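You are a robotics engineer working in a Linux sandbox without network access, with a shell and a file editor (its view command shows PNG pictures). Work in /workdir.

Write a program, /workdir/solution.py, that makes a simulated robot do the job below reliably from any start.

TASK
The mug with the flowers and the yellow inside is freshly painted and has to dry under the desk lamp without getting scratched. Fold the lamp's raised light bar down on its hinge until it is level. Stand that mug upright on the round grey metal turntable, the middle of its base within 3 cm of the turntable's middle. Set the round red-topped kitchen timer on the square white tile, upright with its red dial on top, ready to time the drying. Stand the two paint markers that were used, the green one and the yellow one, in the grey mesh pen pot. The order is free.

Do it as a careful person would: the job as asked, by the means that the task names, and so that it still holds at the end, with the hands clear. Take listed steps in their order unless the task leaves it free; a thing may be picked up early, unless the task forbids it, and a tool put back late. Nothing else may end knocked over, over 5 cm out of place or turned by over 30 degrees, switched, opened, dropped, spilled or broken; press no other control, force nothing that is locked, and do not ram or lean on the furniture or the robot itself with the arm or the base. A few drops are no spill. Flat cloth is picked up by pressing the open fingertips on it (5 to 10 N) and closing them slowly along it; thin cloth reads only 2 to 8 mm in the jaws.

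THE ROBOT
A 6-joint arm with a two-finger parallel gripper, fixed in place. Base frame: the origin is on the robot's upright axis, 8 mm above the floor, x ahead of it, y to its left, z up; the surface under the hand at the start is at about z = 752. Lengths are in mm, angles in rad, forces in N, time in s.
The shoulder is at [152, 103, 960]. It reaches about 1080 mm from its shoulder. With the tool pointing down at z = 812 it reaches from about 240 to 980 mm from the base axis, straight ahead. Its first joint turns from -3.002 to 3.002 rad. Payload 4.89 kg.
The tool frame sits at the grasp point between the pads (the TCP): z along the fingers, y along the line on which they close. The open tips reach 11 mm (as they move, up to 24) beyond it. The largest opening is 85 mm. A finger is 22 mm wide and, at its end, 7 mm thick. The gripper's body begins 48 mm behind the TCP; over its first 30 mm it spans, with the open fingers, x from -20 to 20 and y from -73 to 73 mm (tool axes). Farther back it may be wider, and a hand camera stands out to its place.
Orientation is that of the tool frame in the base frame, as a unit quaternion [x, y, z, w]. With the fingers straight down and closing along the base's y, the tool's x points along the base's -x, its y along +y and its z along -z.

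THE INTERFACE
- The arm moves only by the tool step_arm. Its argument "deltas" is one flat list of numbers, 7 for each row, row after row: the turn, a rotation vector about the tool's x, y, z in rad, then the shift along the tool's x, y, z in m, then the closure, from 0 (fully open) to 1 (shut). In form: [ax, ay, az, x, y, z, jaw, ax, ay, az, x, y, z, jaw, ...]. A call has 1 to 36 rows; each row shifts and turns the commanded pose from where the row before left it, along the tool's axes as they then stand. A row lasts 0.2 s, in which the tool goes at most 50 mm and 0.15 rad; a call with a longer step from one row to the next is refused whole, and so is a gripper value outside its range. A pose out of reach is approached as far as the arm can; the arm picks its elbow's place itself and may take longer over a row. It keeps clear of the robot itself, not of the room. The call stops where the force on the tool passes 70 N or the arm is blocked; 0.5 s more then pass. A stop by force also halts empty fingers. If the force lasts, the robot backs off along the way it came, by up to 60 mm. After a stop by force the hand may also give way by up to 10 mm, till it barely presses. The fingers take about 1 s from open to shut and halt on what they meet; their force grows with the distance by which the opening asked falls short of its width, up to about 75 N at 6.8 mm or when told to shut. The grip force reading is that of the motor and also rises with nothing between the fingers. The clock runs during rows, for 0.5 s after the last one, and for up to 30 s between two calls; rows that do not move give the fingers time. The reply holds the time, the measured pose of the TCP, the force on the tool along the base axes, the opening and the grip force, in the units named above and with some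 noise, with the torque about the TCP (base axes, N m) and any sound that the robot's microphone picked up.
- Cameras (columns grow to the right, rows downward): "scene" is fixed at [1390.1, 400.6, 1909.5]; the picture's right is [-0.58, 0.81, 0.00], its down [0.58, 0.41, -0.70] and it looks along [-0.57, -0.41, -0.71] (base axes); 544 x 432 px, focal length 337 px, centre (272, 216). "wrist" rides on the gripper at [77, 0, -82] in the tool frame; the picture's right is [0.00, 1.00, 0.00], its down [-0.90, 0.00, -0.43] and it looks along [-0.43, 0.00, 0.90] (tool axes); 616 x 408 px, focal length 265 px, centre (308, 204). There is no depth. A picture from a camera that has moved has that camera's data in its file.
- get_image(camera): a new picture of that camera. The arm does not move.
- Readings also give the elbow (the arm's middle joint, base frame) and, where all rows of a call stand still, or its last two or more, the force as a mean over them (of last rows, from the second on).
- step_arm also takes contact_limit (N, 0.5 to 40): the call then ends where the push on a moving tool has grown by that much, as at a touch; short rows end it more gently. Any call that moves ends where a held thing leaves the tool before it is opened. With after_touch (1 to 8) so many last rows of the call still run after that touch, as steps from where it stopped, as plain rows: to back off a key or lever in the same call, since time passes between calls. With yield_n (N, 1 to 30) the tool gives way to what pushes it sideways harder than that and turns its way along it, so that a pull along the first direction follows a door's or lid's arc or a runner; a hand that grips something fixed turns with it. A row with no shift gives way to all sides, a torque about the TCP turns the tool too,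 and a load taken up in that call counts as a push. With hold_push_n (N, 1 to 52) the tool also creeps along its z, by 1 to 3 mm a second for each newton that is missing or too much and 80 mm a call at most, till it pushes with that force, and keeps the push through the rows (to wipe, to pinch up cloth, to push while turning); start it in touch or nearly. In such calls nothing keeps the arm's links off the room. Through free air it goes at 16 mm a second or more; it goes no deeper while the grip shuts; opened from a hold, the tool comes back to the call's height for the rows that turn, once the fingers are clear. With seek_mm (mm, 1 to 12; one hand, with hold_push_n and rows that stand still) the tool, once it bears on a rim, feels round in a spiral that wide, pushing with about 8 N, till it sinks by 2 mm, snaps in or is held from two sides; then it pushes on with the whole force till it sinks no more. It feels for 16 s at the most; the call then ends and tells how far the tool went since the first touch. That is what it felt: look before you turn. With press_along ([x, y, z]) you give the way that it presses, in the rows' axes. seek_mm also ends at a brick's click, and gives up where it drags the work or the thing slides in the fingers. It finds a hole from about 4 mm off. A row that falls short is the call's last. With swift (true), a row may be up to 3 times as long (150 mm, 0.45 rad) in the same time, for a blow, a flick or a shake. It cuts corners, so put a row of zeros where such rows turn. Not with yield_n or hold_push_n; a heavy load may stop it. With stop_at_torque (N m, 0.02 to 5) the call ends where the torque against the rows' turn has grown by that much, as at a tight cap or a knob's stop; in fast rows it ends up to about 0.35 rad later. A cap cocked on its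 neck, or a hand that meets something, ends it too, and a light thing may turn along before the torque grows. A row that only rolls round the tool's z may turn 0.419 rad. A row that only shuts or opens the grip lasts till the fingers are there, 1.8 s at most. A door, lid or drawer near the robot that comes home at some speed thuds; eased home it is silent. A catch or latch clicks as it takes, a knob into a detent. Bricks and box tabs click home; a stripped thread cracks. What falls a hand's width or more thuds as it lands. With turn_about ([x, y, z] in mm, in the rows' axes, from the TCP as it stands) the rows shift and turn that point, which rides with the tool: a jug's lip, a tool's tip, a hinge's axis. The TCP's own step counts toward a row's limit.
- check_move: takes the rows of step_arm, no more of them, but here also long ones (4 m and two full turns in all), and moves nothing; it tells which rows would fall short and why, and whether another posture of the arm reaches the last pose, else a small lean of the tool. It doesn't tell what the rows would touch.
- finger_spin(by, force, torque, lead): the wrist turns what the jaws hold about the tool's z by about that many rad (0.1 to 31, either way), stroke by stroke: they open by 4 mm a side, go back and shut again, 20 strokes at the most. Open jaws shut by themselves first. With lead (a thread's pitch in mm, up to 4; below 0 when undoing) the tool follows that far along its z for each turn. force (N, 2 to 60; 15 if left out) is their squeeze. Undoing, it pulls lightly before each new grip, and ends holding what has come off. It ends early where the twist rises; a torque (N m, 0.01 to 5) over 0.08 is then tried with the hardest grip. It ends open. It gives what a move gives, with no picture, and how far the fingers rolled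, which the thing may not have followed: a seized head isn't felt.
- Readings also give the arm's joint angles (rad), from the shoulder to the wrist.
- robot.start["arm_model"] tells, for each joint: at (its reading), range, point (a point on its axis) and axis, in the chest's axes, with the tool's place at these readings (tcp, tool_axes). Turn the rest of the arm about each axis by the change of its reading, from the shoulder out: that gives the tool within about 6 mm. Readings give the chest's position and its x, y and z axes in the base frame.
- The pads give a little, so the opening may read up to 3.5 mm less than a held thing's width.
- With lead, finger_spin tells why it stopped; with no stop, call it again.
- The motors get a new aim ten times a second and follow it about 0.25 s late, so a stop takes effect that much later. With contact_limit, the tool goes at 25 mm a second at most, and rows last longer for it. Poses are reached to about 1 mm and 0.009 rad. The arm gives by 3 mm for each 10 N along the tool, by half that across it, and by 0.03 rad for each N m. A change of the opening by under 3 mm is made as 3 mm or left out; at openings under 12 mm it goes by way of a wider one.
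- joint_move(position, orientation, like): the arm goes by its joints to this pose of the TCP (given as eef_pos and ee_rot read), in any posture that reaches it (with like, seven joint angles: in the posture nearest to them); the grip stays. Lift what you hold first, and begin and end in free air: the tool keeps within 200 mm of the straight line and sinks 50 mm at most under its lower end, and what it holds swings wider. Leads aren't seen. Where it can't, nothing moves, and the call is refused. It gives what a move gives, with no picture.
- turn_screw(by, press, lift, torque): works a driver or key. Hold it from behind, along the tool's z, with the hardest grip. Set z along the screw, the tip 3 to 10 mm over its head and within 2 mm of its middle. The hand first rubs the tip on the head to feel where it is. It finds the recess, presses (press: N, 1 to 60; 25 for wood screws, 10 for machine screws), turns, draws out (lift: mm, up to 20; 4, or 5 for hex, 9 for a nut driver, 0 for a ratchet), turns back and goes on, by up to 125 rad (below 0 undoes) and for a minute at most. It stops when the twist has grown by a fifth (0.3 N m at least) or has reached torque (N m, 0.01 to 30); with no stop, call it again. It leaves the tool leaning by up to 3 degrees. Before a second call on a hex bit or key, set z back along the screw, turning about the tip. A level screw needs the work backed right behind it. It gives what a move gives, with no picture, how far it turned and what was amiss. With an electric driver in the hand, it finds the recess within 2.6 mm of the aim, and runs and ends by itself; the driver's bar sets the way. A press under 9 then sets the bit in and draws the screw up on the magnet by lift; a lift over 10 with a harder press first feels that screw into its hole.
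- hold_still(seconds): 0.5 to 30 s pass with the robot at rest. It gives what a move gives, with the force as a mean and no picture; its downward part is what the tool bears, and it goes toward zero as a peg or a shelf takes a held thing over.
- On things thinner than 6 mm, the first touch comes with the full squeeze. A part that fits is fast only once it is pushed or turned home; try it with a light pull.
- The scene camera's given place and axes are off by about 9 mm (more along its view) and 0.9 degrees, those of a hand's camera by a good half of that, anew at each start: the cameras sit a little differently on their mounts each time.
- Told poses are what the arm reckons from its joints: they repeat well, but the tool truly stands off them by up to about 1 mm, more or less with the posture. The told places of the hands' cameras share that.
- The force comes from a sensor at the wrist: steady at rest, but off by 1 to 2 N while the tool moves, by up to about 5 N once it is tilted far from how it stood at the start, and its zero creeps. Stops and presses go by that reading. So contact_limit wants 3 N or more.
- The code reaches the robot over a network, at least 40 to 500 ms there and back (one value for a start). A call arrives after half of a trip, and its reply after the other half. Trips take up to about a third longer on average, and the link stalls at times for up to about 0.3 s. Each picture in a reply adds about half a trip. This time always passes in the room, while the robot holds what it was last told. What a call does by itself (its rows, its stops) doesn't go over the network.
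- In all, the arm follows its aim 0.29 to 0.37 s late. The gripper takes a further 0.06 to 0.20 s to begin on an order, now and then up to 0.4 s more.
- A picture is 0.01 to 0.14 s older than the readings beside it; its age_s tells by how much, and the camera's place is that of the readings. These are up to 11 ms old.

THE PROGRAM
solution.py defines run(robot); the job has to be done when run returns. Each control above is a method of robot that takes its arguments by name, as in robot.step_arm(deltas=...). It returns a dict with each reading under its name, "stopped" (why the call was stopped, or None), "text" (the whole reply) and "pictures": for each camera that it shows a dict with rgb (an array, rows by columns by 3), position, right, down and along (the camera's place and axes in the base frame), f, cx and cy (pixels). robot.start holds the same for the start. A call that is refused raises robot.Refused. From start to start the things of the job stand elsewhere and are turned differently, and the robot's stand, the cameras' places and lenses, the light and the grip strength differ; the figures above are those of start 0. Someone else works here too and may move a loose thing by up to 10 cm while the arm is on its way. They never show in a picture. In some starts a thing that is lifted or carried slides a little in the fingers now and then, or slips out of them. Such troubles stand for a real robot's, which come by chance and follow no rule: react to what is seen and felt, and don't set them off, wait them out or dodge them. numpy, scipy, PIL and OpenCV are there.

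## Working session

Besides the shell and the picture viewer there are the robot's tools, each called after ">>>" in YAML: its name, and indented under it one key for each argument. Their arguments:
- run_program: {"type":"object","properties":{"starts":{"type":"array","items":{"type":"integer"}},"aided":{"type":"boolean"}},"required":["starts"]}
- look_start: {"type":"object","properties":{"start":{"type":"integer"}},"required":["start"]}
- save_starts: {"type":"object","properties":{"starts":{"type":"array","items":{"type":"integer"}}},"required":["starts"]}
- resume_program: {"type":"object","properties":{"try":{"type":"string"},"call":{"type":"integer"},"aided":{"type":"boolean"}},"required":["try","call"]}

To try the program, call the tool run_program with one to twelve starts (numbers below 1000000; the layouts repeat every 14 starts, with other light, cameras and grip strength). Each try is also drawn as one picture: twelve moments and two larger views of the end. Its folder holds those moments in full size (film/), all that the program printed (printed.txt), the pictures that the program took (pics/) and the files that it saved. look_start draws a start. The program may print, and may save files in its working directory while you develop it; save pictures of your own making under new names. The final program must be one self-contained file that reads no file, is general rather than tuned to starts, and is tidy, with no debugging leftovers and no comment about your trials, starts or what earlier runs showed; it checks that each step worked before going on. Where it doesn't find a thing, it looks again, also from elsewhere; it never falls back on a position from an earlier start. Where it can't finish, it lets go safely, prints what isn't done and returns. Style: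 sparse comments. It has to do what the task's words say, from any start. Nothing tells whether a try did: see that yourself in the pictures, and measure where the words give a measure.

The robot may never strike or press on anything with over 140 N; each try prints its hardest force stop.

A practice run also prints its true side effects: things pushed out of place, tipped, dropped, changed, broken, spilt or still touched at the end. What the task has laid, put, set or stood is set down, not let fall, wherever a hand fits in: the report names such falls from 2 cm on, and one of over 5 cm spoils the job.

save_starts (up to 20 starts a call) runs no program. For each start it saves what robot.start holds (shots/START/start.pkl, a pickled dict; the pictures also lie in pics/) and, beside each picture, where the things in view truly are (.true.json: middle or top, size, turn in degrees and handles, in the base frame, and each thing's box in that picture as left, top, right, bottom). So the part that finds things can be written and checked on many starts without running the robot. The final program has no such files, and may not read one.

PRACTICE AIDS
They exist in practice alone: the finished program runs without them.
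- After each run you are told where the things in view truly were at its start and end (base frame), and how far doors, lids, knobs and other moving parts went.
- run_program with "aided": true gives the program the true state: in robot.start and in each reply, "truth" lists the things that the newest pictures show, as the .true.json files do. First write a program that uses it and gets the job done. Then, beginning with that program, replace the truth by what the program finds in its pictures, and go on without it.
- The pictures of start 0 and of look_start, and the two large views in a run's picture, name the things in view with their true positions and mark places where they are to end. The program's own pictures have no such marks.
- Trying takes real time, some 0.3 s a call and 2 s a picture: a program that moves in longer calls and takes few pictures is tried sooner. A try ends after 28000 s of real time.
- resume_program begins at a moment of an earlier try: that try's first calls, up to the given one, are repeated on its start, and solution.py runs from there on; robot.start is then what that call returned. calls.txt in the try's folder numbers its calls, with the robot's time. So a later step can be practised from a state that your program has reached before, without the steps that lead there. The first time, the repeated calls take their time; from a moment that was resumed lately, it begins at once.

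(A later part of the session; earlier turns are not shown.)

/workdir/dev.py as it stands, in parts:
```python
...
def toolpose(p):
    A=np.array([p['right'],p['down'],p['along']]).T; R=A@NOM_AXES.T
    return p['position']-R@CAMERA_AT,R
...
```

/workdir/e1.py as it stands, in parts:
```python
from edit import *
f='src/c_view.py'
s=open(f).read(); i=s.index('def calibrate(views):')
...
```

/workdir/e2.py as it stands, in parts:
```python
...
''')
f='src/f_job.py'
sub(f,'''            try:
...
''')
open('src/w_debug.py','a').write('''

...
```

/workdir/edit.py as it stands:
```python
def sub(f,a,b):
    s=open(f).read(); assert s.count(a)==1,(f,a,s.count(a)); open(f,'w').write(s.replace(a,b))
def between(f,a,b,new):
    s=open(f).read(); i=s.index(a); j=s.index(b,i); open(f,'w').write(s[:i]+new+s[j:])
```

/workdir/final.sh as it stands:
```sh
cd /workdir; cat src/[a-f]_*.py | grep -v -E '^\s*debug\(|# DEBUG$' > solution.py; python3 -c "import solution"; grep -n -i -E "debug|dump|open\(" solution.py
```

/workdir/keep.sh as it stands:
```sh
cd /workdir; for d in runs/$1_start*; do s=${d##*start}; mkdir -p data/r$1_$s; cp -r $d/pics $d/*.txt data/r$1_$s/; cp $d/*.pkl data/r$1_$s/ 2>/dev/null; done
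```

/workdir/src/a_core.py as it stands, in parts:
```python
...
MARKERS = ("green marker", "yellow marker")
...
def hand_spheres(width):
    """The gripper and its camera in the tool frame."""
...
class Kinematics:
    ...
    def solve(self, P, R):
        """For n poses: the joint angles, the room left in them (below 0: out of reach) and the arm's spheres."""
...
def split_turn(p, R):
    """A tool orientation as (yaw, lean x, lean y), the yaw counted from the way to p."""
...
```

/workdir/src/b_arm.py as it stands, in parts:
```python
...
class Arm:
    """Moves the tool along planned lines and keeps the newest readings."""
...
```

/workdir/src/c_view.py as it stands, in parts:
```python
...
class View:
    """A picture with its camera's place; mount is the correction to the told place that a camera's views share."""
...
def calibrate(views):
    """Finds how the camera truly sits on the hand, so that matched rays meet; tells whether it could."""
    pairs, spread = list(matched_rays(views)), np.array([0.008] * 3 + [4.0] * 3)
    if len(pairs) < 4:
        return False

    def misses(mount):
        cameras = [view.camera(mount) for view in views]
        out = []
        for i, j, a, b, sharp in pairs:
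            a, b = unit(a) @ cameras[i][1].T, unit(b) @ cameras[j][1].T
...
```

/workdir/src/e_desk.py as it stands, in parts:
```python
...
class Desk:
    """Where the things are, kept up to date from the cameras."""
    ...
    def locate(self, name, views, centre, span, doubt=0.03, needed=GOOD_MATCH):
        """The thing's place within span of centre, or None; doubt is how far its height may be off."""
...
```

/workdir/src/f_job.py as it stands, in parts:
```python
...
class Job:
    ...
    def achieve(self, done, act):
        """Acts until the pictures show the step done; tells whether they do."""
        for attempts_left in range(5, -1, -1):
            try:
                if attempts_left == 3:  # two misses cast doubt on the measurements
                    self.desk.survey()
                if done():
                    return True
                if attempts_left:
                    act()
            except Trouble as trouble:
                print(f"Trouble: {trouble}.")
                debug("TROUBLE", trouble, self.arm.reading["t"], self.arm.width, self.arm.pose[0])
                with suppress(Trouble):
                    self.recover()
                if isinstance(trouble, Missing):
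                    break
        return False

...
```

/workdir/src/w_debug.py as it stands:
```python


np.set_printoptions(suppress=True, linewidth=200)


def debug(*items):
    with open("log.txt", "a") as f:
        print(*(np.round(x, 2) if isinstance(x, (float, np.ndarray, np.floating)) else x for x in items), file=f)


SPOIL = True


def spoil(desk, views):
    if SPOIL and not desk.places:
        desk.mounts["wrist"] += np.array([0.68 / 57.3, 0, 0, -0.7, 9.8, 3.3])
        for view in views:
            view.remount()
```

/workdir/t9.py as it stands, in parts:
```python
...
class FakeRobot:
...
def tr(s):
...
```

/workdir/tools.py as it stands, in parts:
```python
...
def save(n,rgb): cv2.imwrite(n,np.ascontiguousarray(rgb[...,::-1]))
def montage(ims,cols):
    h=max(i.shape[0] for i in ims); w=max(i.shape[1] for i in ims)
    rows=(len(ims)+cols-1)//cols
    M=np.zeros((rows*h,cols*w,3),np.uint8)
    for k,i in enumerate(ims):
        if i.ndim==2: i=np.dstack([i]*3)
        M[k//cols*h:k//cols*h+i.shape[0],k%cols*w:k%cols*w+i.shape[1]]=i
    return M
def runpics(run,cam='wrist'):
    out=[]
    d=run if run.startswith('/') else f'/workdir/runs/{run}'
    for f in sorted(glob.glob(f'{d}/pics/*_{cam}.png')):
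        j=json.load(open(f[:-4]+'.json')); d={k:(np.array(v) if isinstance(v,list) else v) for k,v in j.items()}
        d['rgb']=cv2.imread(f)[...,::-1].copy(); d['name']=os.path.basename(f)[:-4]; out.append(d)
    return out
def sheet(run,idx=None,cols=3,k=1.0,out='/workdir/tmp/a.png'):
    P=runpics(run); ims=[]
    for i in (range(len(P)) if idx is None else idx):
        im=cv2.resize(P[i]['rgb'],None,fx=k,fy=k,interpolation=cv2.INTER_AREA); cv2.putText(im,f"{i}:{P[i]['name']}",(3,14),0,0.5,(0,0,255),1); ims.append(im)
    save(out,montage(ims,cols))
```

```bash
cd /workdir && for d in runs/039_*; do echo "== $d"; grep -E "TROUBLE|^mount|^table|gripped|put touch|stands_on" $d/log.txt | sed 's/; the commanded pose is now the measured one//' | cut -c1-150; done; grep -E "^survey" runs/039_start2004/log.txt | tail -9
```

```text
== runs/039_start2004
mount 8 [-0.12 -0.23  0.06  4.72  0.37 -3.36]
table 752.05 [-3.93 -7.97]
table 754.01 [ 1.96 -2.26 10.3  -1.86 10.95]
  gripped timer 65.5 29.9 113.7
  put touch 0.7 65.1 [0.3, -0.2, 0.7]
stands_on timer 0.74
  gripped mug 7.3 31.0 190.4
  put touch 7.2 6.6 [0.2, -1.2, -3.3]
stands_on mug 8.39
TROUBLE the fingers did not come down beside the green marker 295.4 34.3 [520.4 109.9 789.3]
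TROUBLE the fingers did not come down beside the green marker 385.8 34.3 [614.4  -3.3 790.1]
mount 7 [-0.04 -0.16  0.1   3.49  1.26 -1.44]
table 761.86 [8.62 7.09]
table 762.39 [0.77 0.05 0.29 0.89]
  gripped green marker 12.9 30.8 455.5
TROUBLE the arm was stopped (stopped in row 7: the held thing left the tool) 459.9 0.0 [525.2 102.8 969.6]
  gripped green marker 12.2 30.2 492.3
TROUBLE the arm was stopped (stopped in row 11: the held thing left the tool) 497.6 0.0 [586.8  45.7 916.8]
  gripped green marker 12.9 31.4 527.9
  put touch 0.18 12.9 [-1.1, 1.8, 3.4]
  gripped yellow marker 12.9 31.0 598.1
  put touch -0.26 12.9 [-0.6, 2.6, 3.2]
stands_on timer 2.85
stands_on mug 13.91
== runs/039_start2005
mount 8 [-0.14  0.09  0.02  4.31 -1.1  14.98]
table 755.53 [-1.51 -3.42]
table 756.54 [ 1.01 -0.93 -3.66  9.58  2.51]
  gripped timer 62.0 17.5 86.8
  put touch -0.2 62.0 [0.0, -0.2, 0.6]
stands_on timer 1.86
  gripped mug 7.2 25.2 147.2
  put touch 0.2 7.2 [-0.2, 0.6, -1.6]
stands_on mug 11.5
  gripped green marker 12.8 25.7 194.5
  put touch None 12.8 [0.3, -2.4, 0.0]
  put touch None 12.8 [0.1, -2.0, -0.2]
  put touch None 12.8 [-0.4, -2.4, -0.1]
TROUBLE the green marker did not come to stand on the pot 275.5 12.8 [ 411.5  -44.3 1015.8]
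  gripped green marker 12.8 25.6 331.6
  put touch -3.58 12.8 [0.0, -2.3, 0.1]
  put touch -3.88 12.8 [0.0, -2.7, 2.3]
  put touch -4.28 12.8 [0.4, -2.5, 1.5]
mount 7 [-0.    0.07  0.02  4.7   0.21 16.52]
table 756.14 [ 0.14 -0.94]
table 756.17 [ 0.53 -0.55 -0.47  1.66]
  gripped yellow marker 12.8 25.5 457.2
  put touch 2.66 12.8 [0.3, -2.5, 0.9]
stands_on timer 2.5
stands_on mug 10.51
== runs/039_start2009
mount 8 [-0.6  -0.07  0.75  3.09 -0.91 -2.17]
table 743.13 [-18.58 -11.16]
table 746.44 [-1.43  3.31  3.9  -1.98 15.65]
  gripped timer 61.5 35.4 82.7
TROUBLE the arm was stopped (stopped in row 8: the held thing left the tool) 85.0 52.0 [ 500.  -189.3  834.7]
  gripped timer 61.5 36.1 127.2
  put touch -0.0 61.5 [0.3, 0.4, -2.3]
mount 7 [-0.68 -0.12  0.7   3.84 -1.56 -2.59]
table 750.6 [4.66 3.64]
table 751.96 [0.52 2.17 1.36 1.5  0.19]
stands_on timer 0.35
  gripped mug 7.1 45.9 205.6
  put touch -0.19 7.1 [-0.6, -1.0, -1.8]
stands_on mug 3.47
  gripped green marker 12.9 45.8 249.1
  put touch 1.22 12.9 [1.7, 1.8, 1.5]
  gripped yellow marker 12.9 45.8 308.6
  put touch 0.71 12.9 [2.4, 2.1, 2.5]
stands_on timer 0.23
stands_on mug 3.31
survey turntable None 1.26
survey pot [478.58  33.42 762.39   0.  ] 1.02
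survey tile None 0.79
survey timer [764.43 -84.54 768.39  -0.  ] 1.01
survey mug [950.27  91.26 824.39  -3.14] 0.97
survey green marker [567.12  54.69 762.39  -0.85] 1.13
survey yellow marker [657.84 134.11 762.39  -0.86] 1.04
survey lamp [ 728.65 -465.85  762.39    0.72] 1.05
survey sponge [ 652.37 -164.68  762.39    0.98] 0.98
```

```bash
cd /workdir && cat > t29.py <<'E'
from t9 import *
import dev,sys; dev.debug=lambda *a: None; dev.SPOIL=False
dirs=sorted(d for d in glob.glob('data/r0*_*') if int(d.split('/r')[1][:3])>=24)[int(sys.argv[1])::int(sys.argv[2])]
for d in dirs:
    if len(glob.glob(d+'/pics/*_wrist.png'))<30: continue
    P=runpics('/workdir/'+d)[:8]; r=FakeRobot(0); D=Desk(r,Arm(r)); mount=D.mounts['wrist']
    V=[View(p,mount,toolpose(p),hand_spheres(85)) for p in P]
    ok=calibrate(V)
    zt,t=tr(int(d.split('_')[-1])%14); D.table=zt
    F={n:D.locate(n,V,t[n],40,doubt=15) for n in ("timer","mug","turntable",*MARKERS)}
    print(d.split('_')[-1],int(ok),*np.round(mount*[57.3,57.3,57.3,1,1,1],2),*[np.nan if f is None else round(f[2]-zt,1) for f in F.values()],flush=True)
E
python3 - <<'E'
from edit import *
sub('src/c_view.py','np.array([0.008] * 3 + [4.0] * 3)','np.array([0.008] * 3 + [4.0, 4.0, 7.0])')
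sub('src/w_debug.py','SPOIL = True','SPOIL = False')
between('src/f_job.py','        """Acts until the pictures show','            except Trouble as trouble','''        """Acts until the pictures show the step done, measuring anew after two misses; tells whether they do."""
        for attempt in (act, act, self.desk.survey, act, act, act, None):
            try:
                if done():
                    return True
                if attempt:
                    attempt()
''')
E
(for k in 0 1; do OMP_NUM_THREADS=1 timeout 570 python3 t29.py $k 2 > tmp/cal$k.txt 2>&1 & done; wait); cat tmp/cal[01].txt > tmp/cal.txt; python3 -c "
import numpy as np
np.set_printoptions(suppress=True,precision=2,linewidth=150)
A=np.loadtxt('tmp/cal.txt'); print(len(A),A[:,1].sum()); print('mean',np.nanmean(A[:,2:],0)); print('std',np.nanstd(A[:,2:],0)); print('max',np.nanmax(abs(A[:,2:]),0))
m=np.nanmedian(A[:,8:],1); print('table err',m.mean(),m.std(),np.sort(abs(m))[-5:]); print(A[np.argsort(-abs(m))[:3]]); print(A[A[:,0]==2005])"
```

```text
94 94.0
mean [ 0.03 -0.03 -0.    0.59 -0.87 -0.8  -0.99 -2.42 -0.53  0.51  0.16]
std [0.33 0.31 0.35 2.87 3.25 6.07 2.63 3.37 1.22 1.09 1.14]
max [ 0.86  0.84  0.92  7.62 10.55 15.33 13.2  13.4   3.5   4.    3.9 ]
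table err -0.19148936170212763 1.0922998939840032 [2.  2.1 2.1 2.8 4. ]
[[1021.      1.     -0.07   -0.43   -0.15    6.18   -0.77   -0.67    4.8     4.1     3.5     4.      3.6 ]
 [1009.      1.     -0.41   -0.34   -0.7     0.58   -4.66   -1.08   -3.2    -2.6    -2.8    -2.6    -3.  ]
 [1020.      1.     -0.68   -0.26    0.29    0.88    2.27   -4.4    -2.3    -2.1    -2.4    -1.3    -1.8 ]]
[[2005.      1.     -0.16    0.12    0.02    4.22   -1.24   14.68   -0.7    -0.5    -0.5     0.4     0.5 ]]
```

```bash
cd /workdir && python3 - <<'E'
import glob,numpy as np
rows=[]
for f in sorted(glob.glob('data/r03[2356]_*/log.txt')):
    t=None;name=None
    for l in open(f):
        w=l.split()
        if w[0]=='touch': t=None if w[1]=='None' else float(w[1])
        if w[0]=='gripped': name=w[2]=='marker'; 
        if w[:2]==['put','touch'] and name: rows.append((t,np.nan if w[2]=='None' else float(w[2]),f.split('/')[1]))
A=np.array([r[:2] for r in rows],float); k=np.abs(A[:,1])<7
print(len(A),k.sum(),A[k].mean(0),A[k].std(0),np.corrcoef(A[k].T)[0,1],(A[k,1]-A[k,0]).std())
print(sorted(rows,key=lambda r:r[1])[:8]); print(sorted(rows,key=lambda r:r[0])[:4],sorted(rows,key=lambda r:-r[0])[:4]); print([r for r,kk in zip(rows,k) if not kk])
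E
```

```text
94 94 [ 0.14978723 -0.43382979] [1.22780636 1.33870778] 0.7941396442153468 0.8300805537221811
[(-3.23, -3.68, 'r035_1021'), (-3.23, -3.68, 'r035_1021'), (-3.23, -3.68, 'r035_1021'), (-0.86, -2.87, 'r032_27'), (-0.76, -2.7, 'r032_27'), (-0.99, -2.51, 'r033_209'), (-1.23, -2.26, 'r035_1012'), (-1.29, -2.23, 'r032_42')]
[(-3.63, 1.38, 'r035_1021'), (-3.23, -3.68, 'r035_1021'), (-3.23, -3.68, 'r035_1021'), (-3.23, -3.68, 'r035_1021')] [(2.85, 1.96, 'r035_1020'), (2.65, 2.52, 'r035_1020'), (2.63, 2.54, 'r035_1009'), (2.62, 2.42, 'r035_1009')]
[]
```

```bash
cd /workdir && sed -i '/spoil(self, views)/d' src/e_desk.py && bash final.sh; awk 'length>120' solution.py; python3 -m pyflakes solution.py 2>&1 | head; grep -n -i "spoil\|calibrated" solution.py; md5sum solution.py; python3 - <<'E'
from tools import *
ims=[]
for s in (2008,2010,2011):
    P=runpics(f'037_start{s}'); ims+= [P[-6]['rgb'],P[-4]['rgb']]
save('tmp/a.png',montage([cv2.resize(i,None,fx=.7,fy=.7,interpolation=cv2.INTER_AREA) for i in ims],2))
E
```

```text
python3.13: No module named pyflakes
c144143a06a43c1917ccf050cd0efe38  solution.py
```

View /workdir/tmp/a.png

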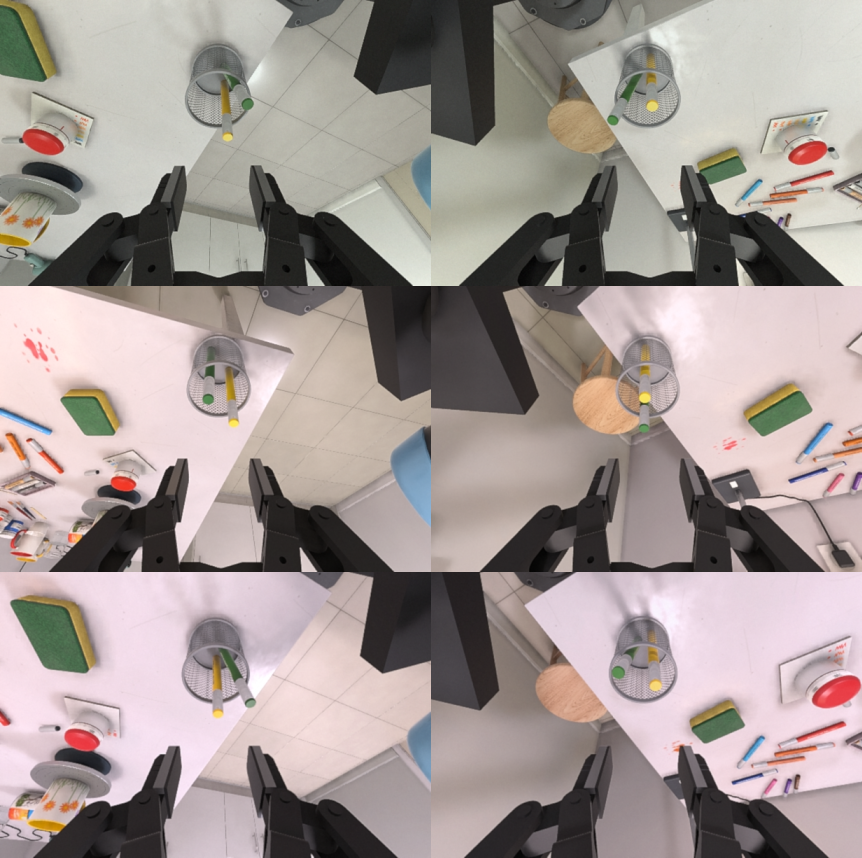

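>>> run_program:
  starts: [2004,3000,3001,3002,3003,3004,3005,3006,3007,3008,3009,3010]

```text
start 2004: the program ran to its end; ended at 215 s after 98 calls; force stops 0; side effects: none; picture: runs/040_start2004/film.png
truly, at the start (base frame, mm): light bar of the lamp middle [788.0, -408.0, 1292.0], turned to 60.0 degrees (shut 0.0, open 60.0); daisy mug middle [980.0, 393.0, 812.0], turned -139.0 degrees; middle of the banding wheel top [930.0, 94.0, 826.0], turned -139.0 degrees; kitchen timer middle [560.0, -308.0, 781.0], turned 59.0 degrees; test tile middle [759.0, -81.0, 767.0], turned -108.0 degrees; new green paint marker middle [565.0, 57.0, 770.0], turned -139.0 degrees; pen pot middle [477.0, 34.0, 813.0], turned -137.0 degrees; yellow paint marker middle [655.0, 136.0, 770.0], turned -139.0 degrees
truly, at the end (base frame, mm): light bar of the lamp middle [788.0, -408.0, 1292.0], turned to 60.0 degrees (shut 0.0, open 60.0); daisy mug middle [1028.0, 302.0, 812.0], turned -146.0 degrees; middle of the banding wheel top [930.0, 94.0, 826.0], turned -139.0 degrees; kitchen timer middle [759.0, -80.0, 787.0], turned 82.0 degrees; test tile middle [759.0, -81.0, 767.0], turned -108.0 degrees; new green paint marker middle [565.0, 57.0, 770.0], turned -139.0 degrees; pen pot middle [477.0, 34.0, 813.0], turned -137.0 degrees; yellow paint marker middle [655.0, 136.0, 770.0], turned -139.0 degrees; black paint marker middle [1090.0, 191.0, 770.0], turned 96.0 degrees; wheel head middle [930.0, 94.0, 820.0], turned to -0.0 degrees (shut 0.0, open 360.0); banding wheel middle [930.0, 94.0, 784.0], turned -139.0 degrees; sunset mug middle [1252.0, 189.0, 796.0], turned -132.0 degrees
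truly, parts that move: light bar of the lamp turns from 0 (shut) to 60 (open) degrees: 60 at the start, 60 to 60 on the way, 60 at the end; dial turns from 0 (shut) to 355 (open) degrees: 0 at the start, 0 to 0.3 on the way, 0.3 at the end; wheel head turns from 0 (shut) to 360 (open) degrees: -0 at the start, -0 to -0 on the way, -0 at the end; lamp switch turns from -10 (shut) to 10 (open) degrees: 10 at the start, 10 to 10 on the way, 10 at the end
Trouble: the arm was stopped (stopped in row 6: the held thing left the tool; the commanded pose is now the measured one).
Trouble: the turntable is not to be seen.
Trouble: the pot is not to be seen.
Trouble: the pot is not to be seen.
Trouble: the lamp is not to be seen.
Trouble: the timer is not to be seen.
Trouble: the turntable is not to be seen.
Trouble: the pot is not to be seen.
Trouble: the pot is not to be seen.
Trouble: the lamp is not to be seen.
Not done: the timer on the tile, the mug on the turntable, the green marker in the pen pot, the yellow marker in the pen pot, the lamp's bar level.

start 3000: the program ran to its end; ended at 479 s after 257 calls; force stops 0; side effects: none; picture: runs/040_start3000/film.png
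truly, at the start (base frame, mm): light bar of the lamp middle [748.0, -327.0, 1291.0], turned to 60.0 degrees (shut 0.0, open 60.0); daisy mug middle [754.0, 409.0, 811.0], turned -135.0 degrees; middle of the banding wheel top [860.0, 183.0, 825.0], turned -135.0 degrees; kitchen timer middle [540.0, -238.0, 780.0], turned 33.0 degrees; test tile middle [658.0, 65.0, 766.0], turned 5.0 degrees; new green paint marker middle [497.0, 124.0, 769.0], turned -135.0 degrees; pen pot middle [451.0, 19.0, 812.0], turned 29.0 degrees; yellow paint marker middle [583.0, 208.0, 769.0], turned -135.0 degrees
truly, at the end (base frame, mm): light bar of the lamp middle [807.0, -268.0, 1149.0], turned to 0.4 degrees (shut 0.0, open 60.0); daisy mug middle [886.0, 185.0, 873.0], turned -178.0 degrees; kitchen timer middle [658.0, 65.0, 786.0], turned 78.0 degrees; test tile middle [658.0, 65.0, 766.0], turned 5.0 degrees; new green paint marker middle [442.0, 37.0, 829.0], turned -86.0 degrees; pen pot middle [451.0, 19.0, 812.0], turned 29.0 degrees; yellow paint marker middle [445.0, -3.0, 829.0], turned -87.0 degrees
truly, parts that move: light bar of the lamp turns from 0 (shut) to 60 (open) degrees: 60 at the start, 0.4 to 60 on the way, 0.4 at the end; dial turns from 0 (shut) to 355 (open) degrees: 0 at the start, 0 to 0.2 on the way, 0.2 at the end; lamp switch turns from -10 (shut) to 10 (open) degrees: 10 at the start, 10 to 10 on the way, 10 at the end; wheel head turns from 0 (shut) to 360 (open) degrees: -0 at the start, -0.2 to 0.3 on the way, 0.3 at the end
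Trouble: the arm was stopped (stopped in row 6: the held thing left the tool; the commanded pose is now the measured one).
Done.

start 3001: the program ran to its end; ended at 402 s after 234 calls; force stops 0; side effects: none; picture: runs/040_start3001/film.png
truly, at the start (base frame, mm): light bar of the lamp middle [756.0, -291.0, 1281.0], turned to 60.0 degrees (shut 0.0, open 60.0); daisy mug middle [874.0, 504.0, 801.0], turned -133.0 degrees; middle of the banding wheel top [844.0, 224.0, 815.0], turned -133.0 degrees; kitchen timer middle [582.0, -281.0, 770.0], turned -47.0 degrees; test tile middle [698.0, 144.0, 756.0], turned 153.0 degrees; new green paint marker middle [484.0, 148.0, 759.0], turned -133.0 degrees; pen pot middle [341.0, 101.0, 802.0], turned -147.0 degrees; yellow paint marker middle [566.0, 236.0, 759.0], turned -133.0 degrees
truly, at the end (base frame, mm): light bar of the lamp middle [812.0, -229.0, 1138.0], turned to -0.0 degrees (shut 0.0, open 60.0); daisy mug middle [853.0, 247.0, 863.0], turned -109.0 degrees; kitchen timer middle [698.0, 144.0, 776.0], turned -44.0 degrees; test tile middle [698.0, 144.0, 756.0], turned 153.0 degrees; new green paint marker middle [334.0, 81.0, 819.0], turned -94.0 degrees; pen pot middle [341.0, 101.0, 802.0], turned -147.0 degrees; yellow paint marker middle [337.0, 123.0, 819.0], turned -94.0 degrees
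truly, parts that move: light bar of the lamp turns from 0 (shut) to 60 (open) degrees: 60 at the start, -0 to 60 on the way, -0 at the end; dial turns from 0 (shut) to 355 (open) degrees: 0 at the start, 0 to 0.3 on the way, 0.3 at the end; lamp switch turns from -10 (shut) to 10 (open) degrees: 10 at the start, 10 to 10 on the way, 10 at the end; wheel head turns from 0 (shut) to 360 (open) degrees: -0 at the start, -0 to 1.3 on the way, 1.1 at the end
Done.

start 3002: the program ran to its end; ended at 432 s after 234 calls; force stops 0; side effects: none; picture: runs/040_start3002/film.png
truly, at the start (base frame, mm): light bar of the lamp middle [828.0, -278.0, 1282.0], turned to 60.0 degrees (shut 0.0, open 60.0); daisy mug middle [786.0, 433.0, 801.0], turned -130.0 degrees; middle of the banding wheel top [893.0, 241.0, 815.0], turned -130.0 degrees; kitchen timer middle [599.0, -227.0, 771.0], turned -99.0 degrees; test tile middle [719.0, 86.0, 756.0], turned 41.0 degrees; new green paint marker middle [537.0, 148.0, 760.0], turned -130.0 degrees; pen pot middle [390.0, 56.0, 802.0], turned -4.0 degrees; yellow paint marker middle [615.0, 240.0, 760.0], turned -130.0 degrees
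truly, at the end (base frame, mm): light bar of the lamp middle [882.0, -213.0, 1140.0], turned to 0.3 degrees (shut 0.0, open 60.0); daisy mug middle [905.0, 263.0, 863.0], turned -110.0 degrees; kitchen timer middle [720.0, 85.0, 777.0], turned -72.0 degrees; test tile middle [719.0, 86.0, 756.0], turned 41.0 degrees; new green paint marker middle [381.0, 76.0, 819.0], turned -91.0 degrees; pen pot middle [390.0, 56.0, 802.0], turned -4.0 degrees; yellow paint marker middle [383.0, 34.0, 819.0], turned -90.0 degrees
truly, parts that move: light bar of the lamp turns from 0 (shut) to 60 (open) degrees: 60 at the start, 0.3 to 60 on the way, 0.3 at the end; dial turns from 0 (shut) to 355 (open) degrees: 0 at the start, 0 to 0.3 on the way, 0.3 at the end; wheel head turns from 0 (shut) to 360 (open) degrees: -0 at the start, -0.5 to -0 on the way, -0.5 at the end; lamp switch turns from -10 (shut) to 10 (open) degrees: 10 at the start, 10 to 10 on the way, 10 at the end
Done.

start 3003: the program ran to its end; ended at 366 s after 234 calls; force stops 0; side effects: none; picture: runs/040_start3003/film.png
truly, at the start (base frame, mm): light bar of the lamp middle [771.0, -354.0, 1280.0], turned to 60.0 degrees (shut 0.0, open 60.0); daisy mug middle [790.0, 360.0, 800.0], turned -133.0 degrees; middle of the banding wheel top [860.0, 161.0, 814.0], turned -133.0 degrees; kitchen timer middle [493.0, -187.0, 769.0], turned -100.0 degrees; test tile middle [656.0, 43.0, 755.0], turned -145.0 degrees; new green paint marker middle [501.0, 85.0, 758.0], turned -133.0 degrees; pen pot middle [387.0, -69.0, 801.0], turned 106.0 degrees; yellow paint marker middle [582.0, 173.0, 758.0], turned -133.0 degrees
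truly, at the end (base frame, mm): light bar of the lamp middle [828.0, -293.0, 1138.0], turned to 0.4 degrees (shut 0.0, open 60.0); daisy mug middle [871.0, 183.0, 862.0], turned -111.0 degrees; kitchen timer middle [657.0, 42.0, 775.0], turned -75.0 degrees; test tile middle [656.0, 43.0, 755.0], turned -145.0 degrees; new green paint marker middle [366.0, -61.0, 818.0], turned -80.0 degrees; pen pot middle [387.0, -69.0, 801.0], turned 106.0 degrees; yellow paint marker middle [385.0, -92.0, 818.0], turned -79.0 degrees
truly, parts that move: light bar of the lamp turns from 0 (shut) to 60 (open) degrees: 60 at the start, 0.4 to 60 on the way, 0.4 at the end; dial turns from 0 (shut) to 355 (open) degrees: 0 at the start, 0 to 0.1 on the way, 0.1 at the end; lamp switch turns from -10 (shut) to 10 (open) degrees: 10 at the start, 10 to 10 on the way, 10 at the end; wheel head turns from 0 (shut) to 360 (open) degrees: -0 at the start, -0 to 0.4 on the way, 0.3 at the end
Done.

start 3004: the program ran to its end; ended at 493 s after 270 calls; force stops 0; side effects: none; picture: runs/040_start3004/film.png
truly, at the start (base frame, mm): light bar of the lamp middle [763.0, -426.0, 1294.0], turned to 60.0 degrees (shut 0.0, open 60.0); daisy mug middle [794.0, 303.0, 813.0], turned -142.0 degrees; middle of the banding wheel top [929.0, 69.0, 827.0], turned -142.0 degrees; kitchen timer middle [498.0, -244.0, 783.0], turned -105.0 degrees; test tile middle [745.0, -16.0, 768.0], turned -104.0 degrees; new green paint marker middle [562.0, 49.0, 772.0], turned -142.0 degrees; pen pot middle [380.0, -106.0, 814.0], turned 99.0 degrees; yellow paint marker middle [656.0, 124.0, 772.0], turned -142.0 degrees
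truly, at the end (base frame, mm): light bar of the lamp middle [828.0, -374.0, 1153.0], turned to 0.8 degrees (shut 0.0, open 60.0); daisy mug middle [944.0, 91.0, 875.0], turned -117.0 degrees; middle of the banding wheel top [929.0, 69.0, 827.0], turned -140.0 degrees; kitchen timer middle [745.0, -17.0, 789.0], turned -82.0 degrees; test tile middle [745.0, -16.0, 768.0], turned -104.0 degrees; new green paint marker middle [366.0, -124.0, 831.0], turned -169.0 degrees; pen pot middle [380.0, -106.0, 814.0], turned 99.0 degrees; yellow paint marker middle [369.0, -88.0, 831.0], turned -75.0 degrees
truly, parts that move: light bar of the lamp turns from 0 (shut) to 60 (open) degrees: 60 at the start, 0.8 to 60 on the way, 0.8 at the end; dial turns from 0 (shut) to 355 (open) degrees: 0 at the start, 0 to 0.3 on the way, 0.3 at the end; wheel head turns from 0 (shut) to 360 (open) degrees: -0 at the start, -0 to 1.4 on the way, 1.4 at the end; lamp switch turns from -10 (shut) to 10 (open) degrees: 10 at the start, 10 to 10 on the way, 10 at the end
Trouble: the arm was stopped (stopped in row 7: the held thing left the tool; the commanded pose is now the measured one).
Done.

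start 3005: the program ran to its end; ended at 416 s after 234 calls; force stops 0; side effects: none; picture: runs/040_start3005/film.png
truly, at the start (base frame, mm): light bar of the lamp middle [767.0, -324.0, 1297.0], turned to 60.0 degrees (shut 0.0, open 60.0); daisy mug middle [853.0, 495.0, 817.0], turned -134.0 degrees; middle of the banding wheel top [864.0, 189.0, 831.0], turned -134.0 degrees; kitchen timer middle [685.0, -193.0, 786.0], turned 140.0 degrees; test tile middle [703.0, 64.0, 772.0], turned -39.0 degrees; new green paint marker middle [503.0, 119.0, 775.0], turned -134.0 degrees; pen pot middle [403.0, 3.0, 818.0], turned -83.0 degrees; yellow paint marker middle [586.0, 206.0, 775.0], turned -134.0 degrees
truly, at the end (base frame, mm): light bar of the lamp middle [824.0, -264.0, 1154.0], turned to -0.0 degrees (shut 0.0, open 60.0); daisy mug middle [876.0, 212.0, 879.0], turned -111.0 degrees; middle of the banding wheel top [864.0, 189.0, 831.0], turned -134.0 degrees; kitchen timer middle [704.0, 64.0, 792.0], turned 161.0 degrees; test tile middle [703.0, 64.0, 772.0], turned -39.0 degrees; new green paint marker middle [385.0, -11.0, 835.0], turned -84.0 degrees; pen pot middle [403.0, 3.0, 818.0], turned -83.0 degrees; yellow paint marker middle [394.0, 23.0, 835.0], turned -86.0 degrees
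truly, parts that move: light bar of the lamp turns from 0 (shut) to 60 (open) degrees: 60 at the start, -0 to 60 on the way, -0 at the end; dial turns from 0 (shut) to 355 (open) degrees: 0 at the start, 0 to 0.1 on the way, 0.1 at the end; lamp switch turns from -10 (shut) to 10 (open) degrees: 10 at the start, 10 to 10 on the way, 10 at the end; wheel head turns from 0 (shut) to 360 (open) degrees: -0 at the start, -0 to 0.1 on the way, 0.1 at the end
Done.

start 3006: the program ran to its end; ended at 379 s after 235 calls; force stops 0; side effects: none; picture: runs/040_start3006/film.png
truly, at the start (base frame, mm): light bar of the lamp middle [777.0, -299.0, 1289.0], turned to 60.0 degrees (shut 0.0, open 60.0); daisy mug middle [841.0, 534.0, 809.0], turned -134.0 degrees; middle of the banding wheel top [873.0, 214.0, 823.0], turned -134.0 degrees; kitchen timer middle [448.0, -129.0, 778.0], turned 22.0 degrees; test tile middle [743.0, 34.0, 764.0], turned -126.0 degrees; new green paint marker middle [513.0, 144.0, 767.0], turned -134.0 degrees; pen pot middle [387.0, 13.0, 810.0], turned -85.0 degrees; yellow paint marker middle [595.0, 230.0, 767.0], turned -134.0 degrees
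truly, at the end (base frame, mm): light bar of the lamp middle [834.0, -239.0, 1147.0], turned to 0.5 degrees (shut 0.0, open 60.0); daisy mug middle [884.0, 237.0, 871.0], turned -109.0 degrees; kitchen timer middle [744.0, 34.0, 784.0], turned 41.0 degrees; test tile middle [743.0, 34.0, 764.0], turned -126.0 degrees; new green paint marker middle [380.0, 33.0, 827.0], turned -86.0 degrees; pen pot middle [387.0, 13.0, 810.0], turned -85.0 degrees
truly, parts that move: light bar of the lamp turns from 0 (shut) to 60 (open) degrees: 60 at the start, 0.5 to 60 on the way, 0.5 at the end; dial turns from 0 (shut) to 355 (open) degrees: 0 at the start, 0 to 0 on the way, 0 at the end; lamp switch turns from -10 (shut) to 10 (open) degrees: 10 at the start, 10 to 10 on the way, 10 at the end; wheel head turns from 0 (shut) to 360 (open) degrees: -0 at the start, -0.4 to -0 on the way, -0.4 at the end
Done.

start 3007: the program ran to its end; ended at 364 s after 237 calls; force stops 0; side effects: none; picture: runs/040_start3007/film.png
truly, at the start (base frame, mm): light bar of the lamp middle [802.0, -272.0, 1279.0], turned to 60.0 degrees (shut 0.0, open 60.0); daisy mug middle [925.0, 446.0, 799.0], turned -131.0 degrees; middle of the banding wheel top [871.0, 245.0, 813.0], turned -131.0 degrees; kitchen timer middle [499.0, -126.0, 768.0], turned 6.0 degrees; test tile middle [717.0, 126.0, 754.0], turned -54.0 degrees; new green paint marker middle [515.0, 156.0, 757.0], turned -131.0 degrees; pen pot middle [485.0, 41.0, 800.0], turned 25.0 degrees; yellow paint marker middle [593.0, 247.0, 757.0], turned -131.0 degrees
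truly, at the end (base frame, mm): light bar of the lamp middle [856.0, -209.0, 1136.0], turned to -0.0 degrees (shut 0.0, open 60.0); daisy mug middle [882.0, 269.0, 861.0], turned -110.0 degrees; kitchen timer middle [717.0, 127.0, 774.0], turned 30.0 degrees; test tile middle [717.0, 126.0, 754.0], turned -54.0 degrees; new green paint marker middle [465.0, 31.0, 817.0], turned -88.0 degrees; pen pot middle [485.0, 41.0, 800.0], turned 25.0 degrees; yellow paint marker middle [478.0, 62.0, 817.0], turned -89.0 degrees
truly, parts that move: light bar of the lamp turns from 0 (shut) to 60 (open) degrees: 60 at the start, -0 to 60 on the way, -0 at the end; dial turns from 0 (shut) to 355 (open) degrees: 0 at the start, 0 to 0 on the way, 0 at the end; lamp switch turns from -10 (shut) to 10 (open) degrees: 10 at the start, 10 to 10 on the way, 10 at the end; wheel head turns from 0 (shut) to 360 (open) degrees: -0 at the start, -0 to 0.3 on the way, -0 at the end
Done.

start 3008: the program ran to its end; ended at 458 s after 234 calls; force stops 0; side effects: none; picture: runs/040_start3008/film.png
truly, at the start (base frame, mm): light bar of the lamp middle [762.0, -351.0, 1290.0], turned to 60.0 degrees (shut 0.0, open 60.0); daisy mug middle [846.0, 415.0, 809.0], turned -137.0 degrees; middle of the banding wheel top [892.0, 155.0, 823.0], turned -137.0 degrees; kitchen timer middle [643.0, -280.0, 779.0], turned -55.0 degrees; test tile middle [721.0, -6.0, 764.0], turned 33.0 degrees; new green paint marker middle [528.0, 108.0, 768.0], turned -137.0 degrees; pen pot middle [525.0, -44.0, 810.0], turned -95.0 degrees; yellow paint marker middle [616.0, 189.0, 768.0], turned -137.0 degrees
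truly, at the end (base frame, mm): light bar of the lamp middle [823.0, -294.0, 1147.0], turned to 0.2 degrees (shut 0.0, open 60.0); daisy mug middle [907.0, 178.0, 871.0], turned -116.0 degrees; kitchen timer middle [722.0, -6.0, 785.0], turned -24.0 degrees; test tile middle [721.0, -6.0, 764.0], turned 33.0 degrees; new green paint marker middle [513.0, -27.0, 827.0], turned -79.0 degrees; pen pot middle [525.0, -44.0, 810.0], turned -95.0 degrees; yellow paint marker middle [522.0, -67.0, 827.0], turned -79.0 degrees
truly, parts that move: light bar of the lamp turns from 0 (shut) to 60 (open) degrees: 60 at the start, 0.2 to 60 on the way, 0.2 at the end; dial turns from 0 (shut) to 355 (open) degrees: 0 at the start, 0 to 0.3 on the way, 0.3 at the end; lamp switch turns from -10 (shut) to 10 (open) degrees: 10 at the start, 10 to 10 on the way, 10 at the end; wheel head turns from 0 (shut) to 360 (open) degrees: -0 at the start, -0.5 to -0 on the way, -0 at the end
Done.

start 3009: the program ran to its end; ended at 553 s after 295 calls; force stops 0; side effects: none; picture: runs/040_start3009/film.png
truly, at the start (base frame, mm): light bar of the lamp middle [751.0, -443.0, 1286.0], turned to 60.0 degrees (shut 0.0, open 60.0); daisy mug middle [927.0, 295.0, 805.0], turned -140.0 degrees; middle of the banding wheel top [902.0, 57.0, 819.0], turned -140.0 degrees; kitchen timer middle [584.0, -322.0, 774.0], turned -149.0 degrees; test tile middle [688.0, -60.0, 760.0], turned 63.0 degrees; new green paint marker middle [536.0, 26.0, 763.0], turned -140.0 degrees; pen pot middle [444.0, -211.0, 806.0], turned -53.0 degrees; yellow paint marker middle [627.0, 103.0, 763.0], turned -140.0 degrees
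truly, at the end (base frame, mm): light bar of the lamp middle [814.0, -389.0, 1144.0], turned to 0.6 degrees (shut 0.0, open 60.0); daisy mug middle [918.0, 79.0, 867.0], turned -121.0 degrees; kitchen timer middle [688.0, -61.0, 780.0], turned -107.0 degrees; test tile middle [688.0, -60.0, 760.0], turned 63.0 degrees; new green paint marker middle [448.0, -235.0, 823.0], turned -65.0 degrees; pen pot middle [444.0, -211.0, 806.0], turned -53.0 degrees; yellow paint marker middle [428.0, -194.0, 823.0], turned 1.0 degrees
truly, parts that move: light bar of the lamp turns from 0 (shut) to 60 (open) degrees: 60 at the start, 0.6 to 60 on the way, 0.6 at the end; dial turns from 0 (shut) to 355 (open) degrees: 0 at the start, 0 to 0 on the way, 0 at the end; wheel head turns from 0 (shut) to 360 (open) degrees: -0 at the start, -0 to 0.7 on the way, 0.5 at the end; lamp switch turns from -10 (shut) to 10 (open) degrees: 10 at the start, 10 to 10 on the way, 10 at the end
Trouble: the arm was stopped (stopped in row 10: the held thing left the tool; the commanded pose is now the measured one).
Trouble: the arm was stopped (stopped in row 3: the held thing left the tool; the commanded pose is now the measured one).
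Done.

start 3010: the program ran to its end; ended at 400 s after 237 calls; force stops 0; side effects: none; picture: runs/040_start3010/film.png
truly, at the start (base frame, mm): light bar of the lamp middle [792.0, -369.0, 1280.0], turned to 60.0 degrees (shut 0.0, open 60.0); daisy mug middle [924.0, 400.0, 800.0], turned -136.0 degrees; middle of the banding wheel top [904.0, 141.0, 814.0], turned -136.0 degrees; kitchen timer middle [660.0, -301.0, 769.0], turned -103.0 degrees; test tile middle [743.0, 37.0, 755.0], turned 32.0 degrees; new green paint marker middle [542.0, 82.0, 758.0], turned -136.0 degrees; pen pot middle [464.0, -149.0, 801.0], turned 88.0 degrees; yellow paint marker middle [627.0, 166.0, 758.0], turned -136.0 degrees
truly, at the end (base frame, mm): light bar of the lamp middle [851.0, -310.0, 1138.0], turned to 0.2 degrees (shut 0.0, open 60.0); daisy mug middle [916.0, 163.0, 862.0], turned -111.0 degrees; kitchen timer middle [744.0, 38.0, 775.0], turned -77.0 degrees; test tile middle [743.0, 37.0, 755.0], turned 32.0 degrees; new green paint marker middle [451.0, -169.0, 818.0], turned -70.0 degrees; pen pot middle [464.0, -149.0, 801.0], turned 88.0 degrees; yellow paint marker middle [449.0, -131.0, 818.0], turned -69.0 degrees
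truly, parts that move: light bar of the lamp turns from 0 (shut) to 60 (open) degrees: 60 at the start, 0.2 to 60 on the way, 0.2 at the end; dial turns from 0 (shut) to 355 (open) degrees: 0 at the start, 0 to 0.2 on the way, 0.2 at the end; wheel head turns from 0 (shut) to 360 (open) degrees: -0 at the start, -0 to 5.6 on the way, 5.6 at the end; lamp switch turns from -10 (shut) to 10 (open) degrees: 10 at the start, 10 to 10 on the way, 10 at the end
Done.
```

```bash
cd /workdir && bash keep.sh 040; tail -28 runs/040_start2004/calls.txt | tr '\n' ';'; ls runs/040_start2004/pics | tail -4; python3 -c "
from tools import *
sheet('040_start2004',range(-6,0),cols=3,k=0.7)"
```

```text
71 145.8 s step_arm;72 146.1 s check_move;73 148.7 s step_arm;74 149.0 s get_image;75 150.1 s check_move;76 152.9 s step_arm;77 153.2 s get_image;78 156.6 s step_arm;79 158.4 s step_arm;80 160.2 s step_arm;81 162.2 s step_arm;82 163.9 s step_arm;83 165.9 s step_arm;84 169.1 s step_arm;85 169.9 s get_image;86 171.0 s get_image;87 173.2 s step_arm;88 175.5 s step_arm;89 177.6 s step_arm;90 183.1 s step_arm;91 188.7 s step_arm;92 191.2 s get_image;93 194.0 s get_image;94 195.8 s step_arm;95 201.4 s step_arm;96 207.2 s step_arm;97 212.7 s step_arm;98 215.0 s step_arm;113_scene.json
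113_scene.png
114_scene.json
114_scene.png
```

View /workdir/runs/040_start2004/film.png

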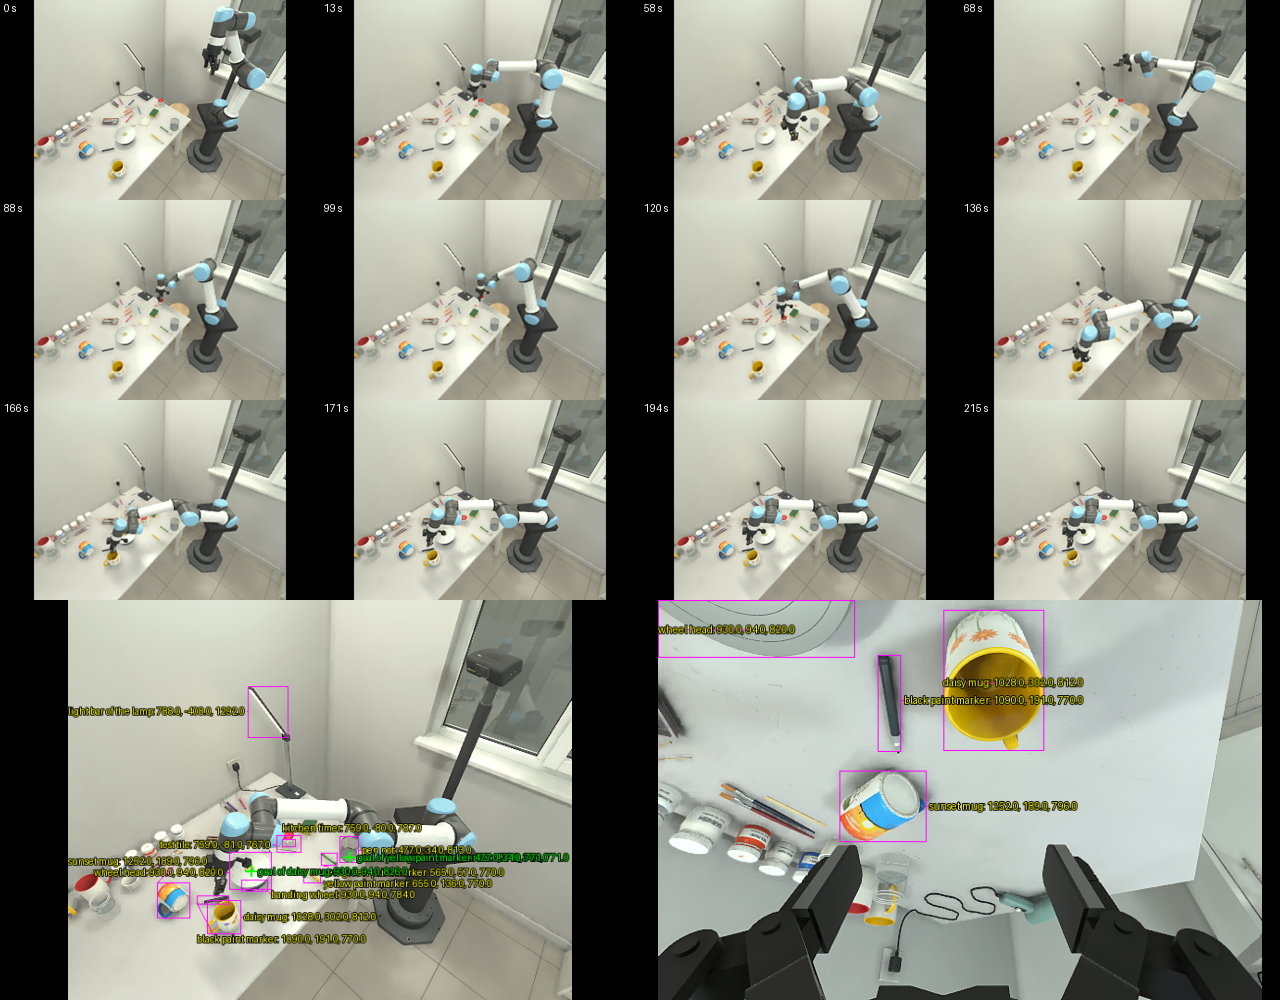

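```bash
cd /workdir && python3 - <<'E'
from t9 import *
import dev
P=runpics('040_start2004'); r=FakeRobot(2004); arm=Arm(r)
for p in P[-7:]:
    q=toolpose(p); print(p['name'],np.round(q[0]),np.round(split_turn(*q),2),arm.kin.solve(q[0][None],q[1][None])[1])
E
cat t16.py; grep -n "shift(" src/*.py | grep -v x_
```

```text
073_wrist [802. -86. 975.] [-0.11 -0.    0.13] [0.48660652]
077_wrist [ 903.  143. 1019.] [ 1.24 -0.23  0.13] [0.26497495]
080_wrist [ 926.  395. 1007.] [ 0.9  -0.29 -0.24] [0.07355135]
085_wrist [977. 340. 939.] [ 0.37 -0.   -0.42] [0.11116937]
087_wrist [978. 341. 894.] [ 0.37  0.   -0.43] [0.15725762]
092_wrist [ 924.  394. 1007.] [ 0.9  -0.29 -0.24] [0.08086111]
095_wrist [1013.  258.  940.] [ 0.17 -0.   -0.42] [0.06480669]
# offline survey on stored runs
from t9 import *
import sys
def debug(*a): pass
import dev; dev.debug=debug
def survey_of(d):
    s=int(d.split('_')[-1]); zt,t=tr(s); r=FakeRobot(s); arm=Arm(r); D=Desk(r,arm)
    P=runpics('/workdir/'+d)[:8]; V=[View(p,D.mounts["wrist"],toolpose(p),hand_spheres(85)) for p in P]
    f=f'tmp/m_{s}.npy'
    if os.path.exists(f):
        D.mounts["wrist"][:]=np.load(f); [v.remount() for v in V]
    else:
        assert calibrate(V); np.save(f,D.mounts["wrist"])
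    return s,zt,t,D,V
if __name__=='__main__':
  seen={}
  for d in sorted(glob.glob('data/r02[2-9]_*')+glob.glob('data/r03*')): seen[int(d.split('_')[-1])]=d
  S=sorted(seen) if sys.argv[1] in 'ab' else [int(x) for x in sys.argv[1:]]
  if sys.argv[1] in 'ab': S=S['ab'.index(sys.argv[1])::2]
  for s in S:
    s,zt,t,D,V=survey_of(seen[s]); D.table=zt; out=[]
    for n in LOOKS:
        if n=='sponge': continue
        p=D.locate(n,V,*WHOLE_DESK)
        if p is not None: D.places[n]=p
        out.append(f"{n[:4]} {D.score:.2f}/{D.share:.2f} "+('NONE' if p is None else f'{apart(p,t[n]):4.1f}'))
    print(f'{s:3d}',' | '.join(out),flush=True)
src/b_arm.py:109:    def shift(self, by, speed=100.0):
src/f_job.py:138:            self.arm.shift(UP * 2.2)
src/f_job.py:211:        arm.shift(UP * np.clip(desk.table + 250 - arm.pose[0][2], 0, 100), speed=70.0)
src/f_job.py:283:            arm.shift(-across * 90, speed=80.0)
```

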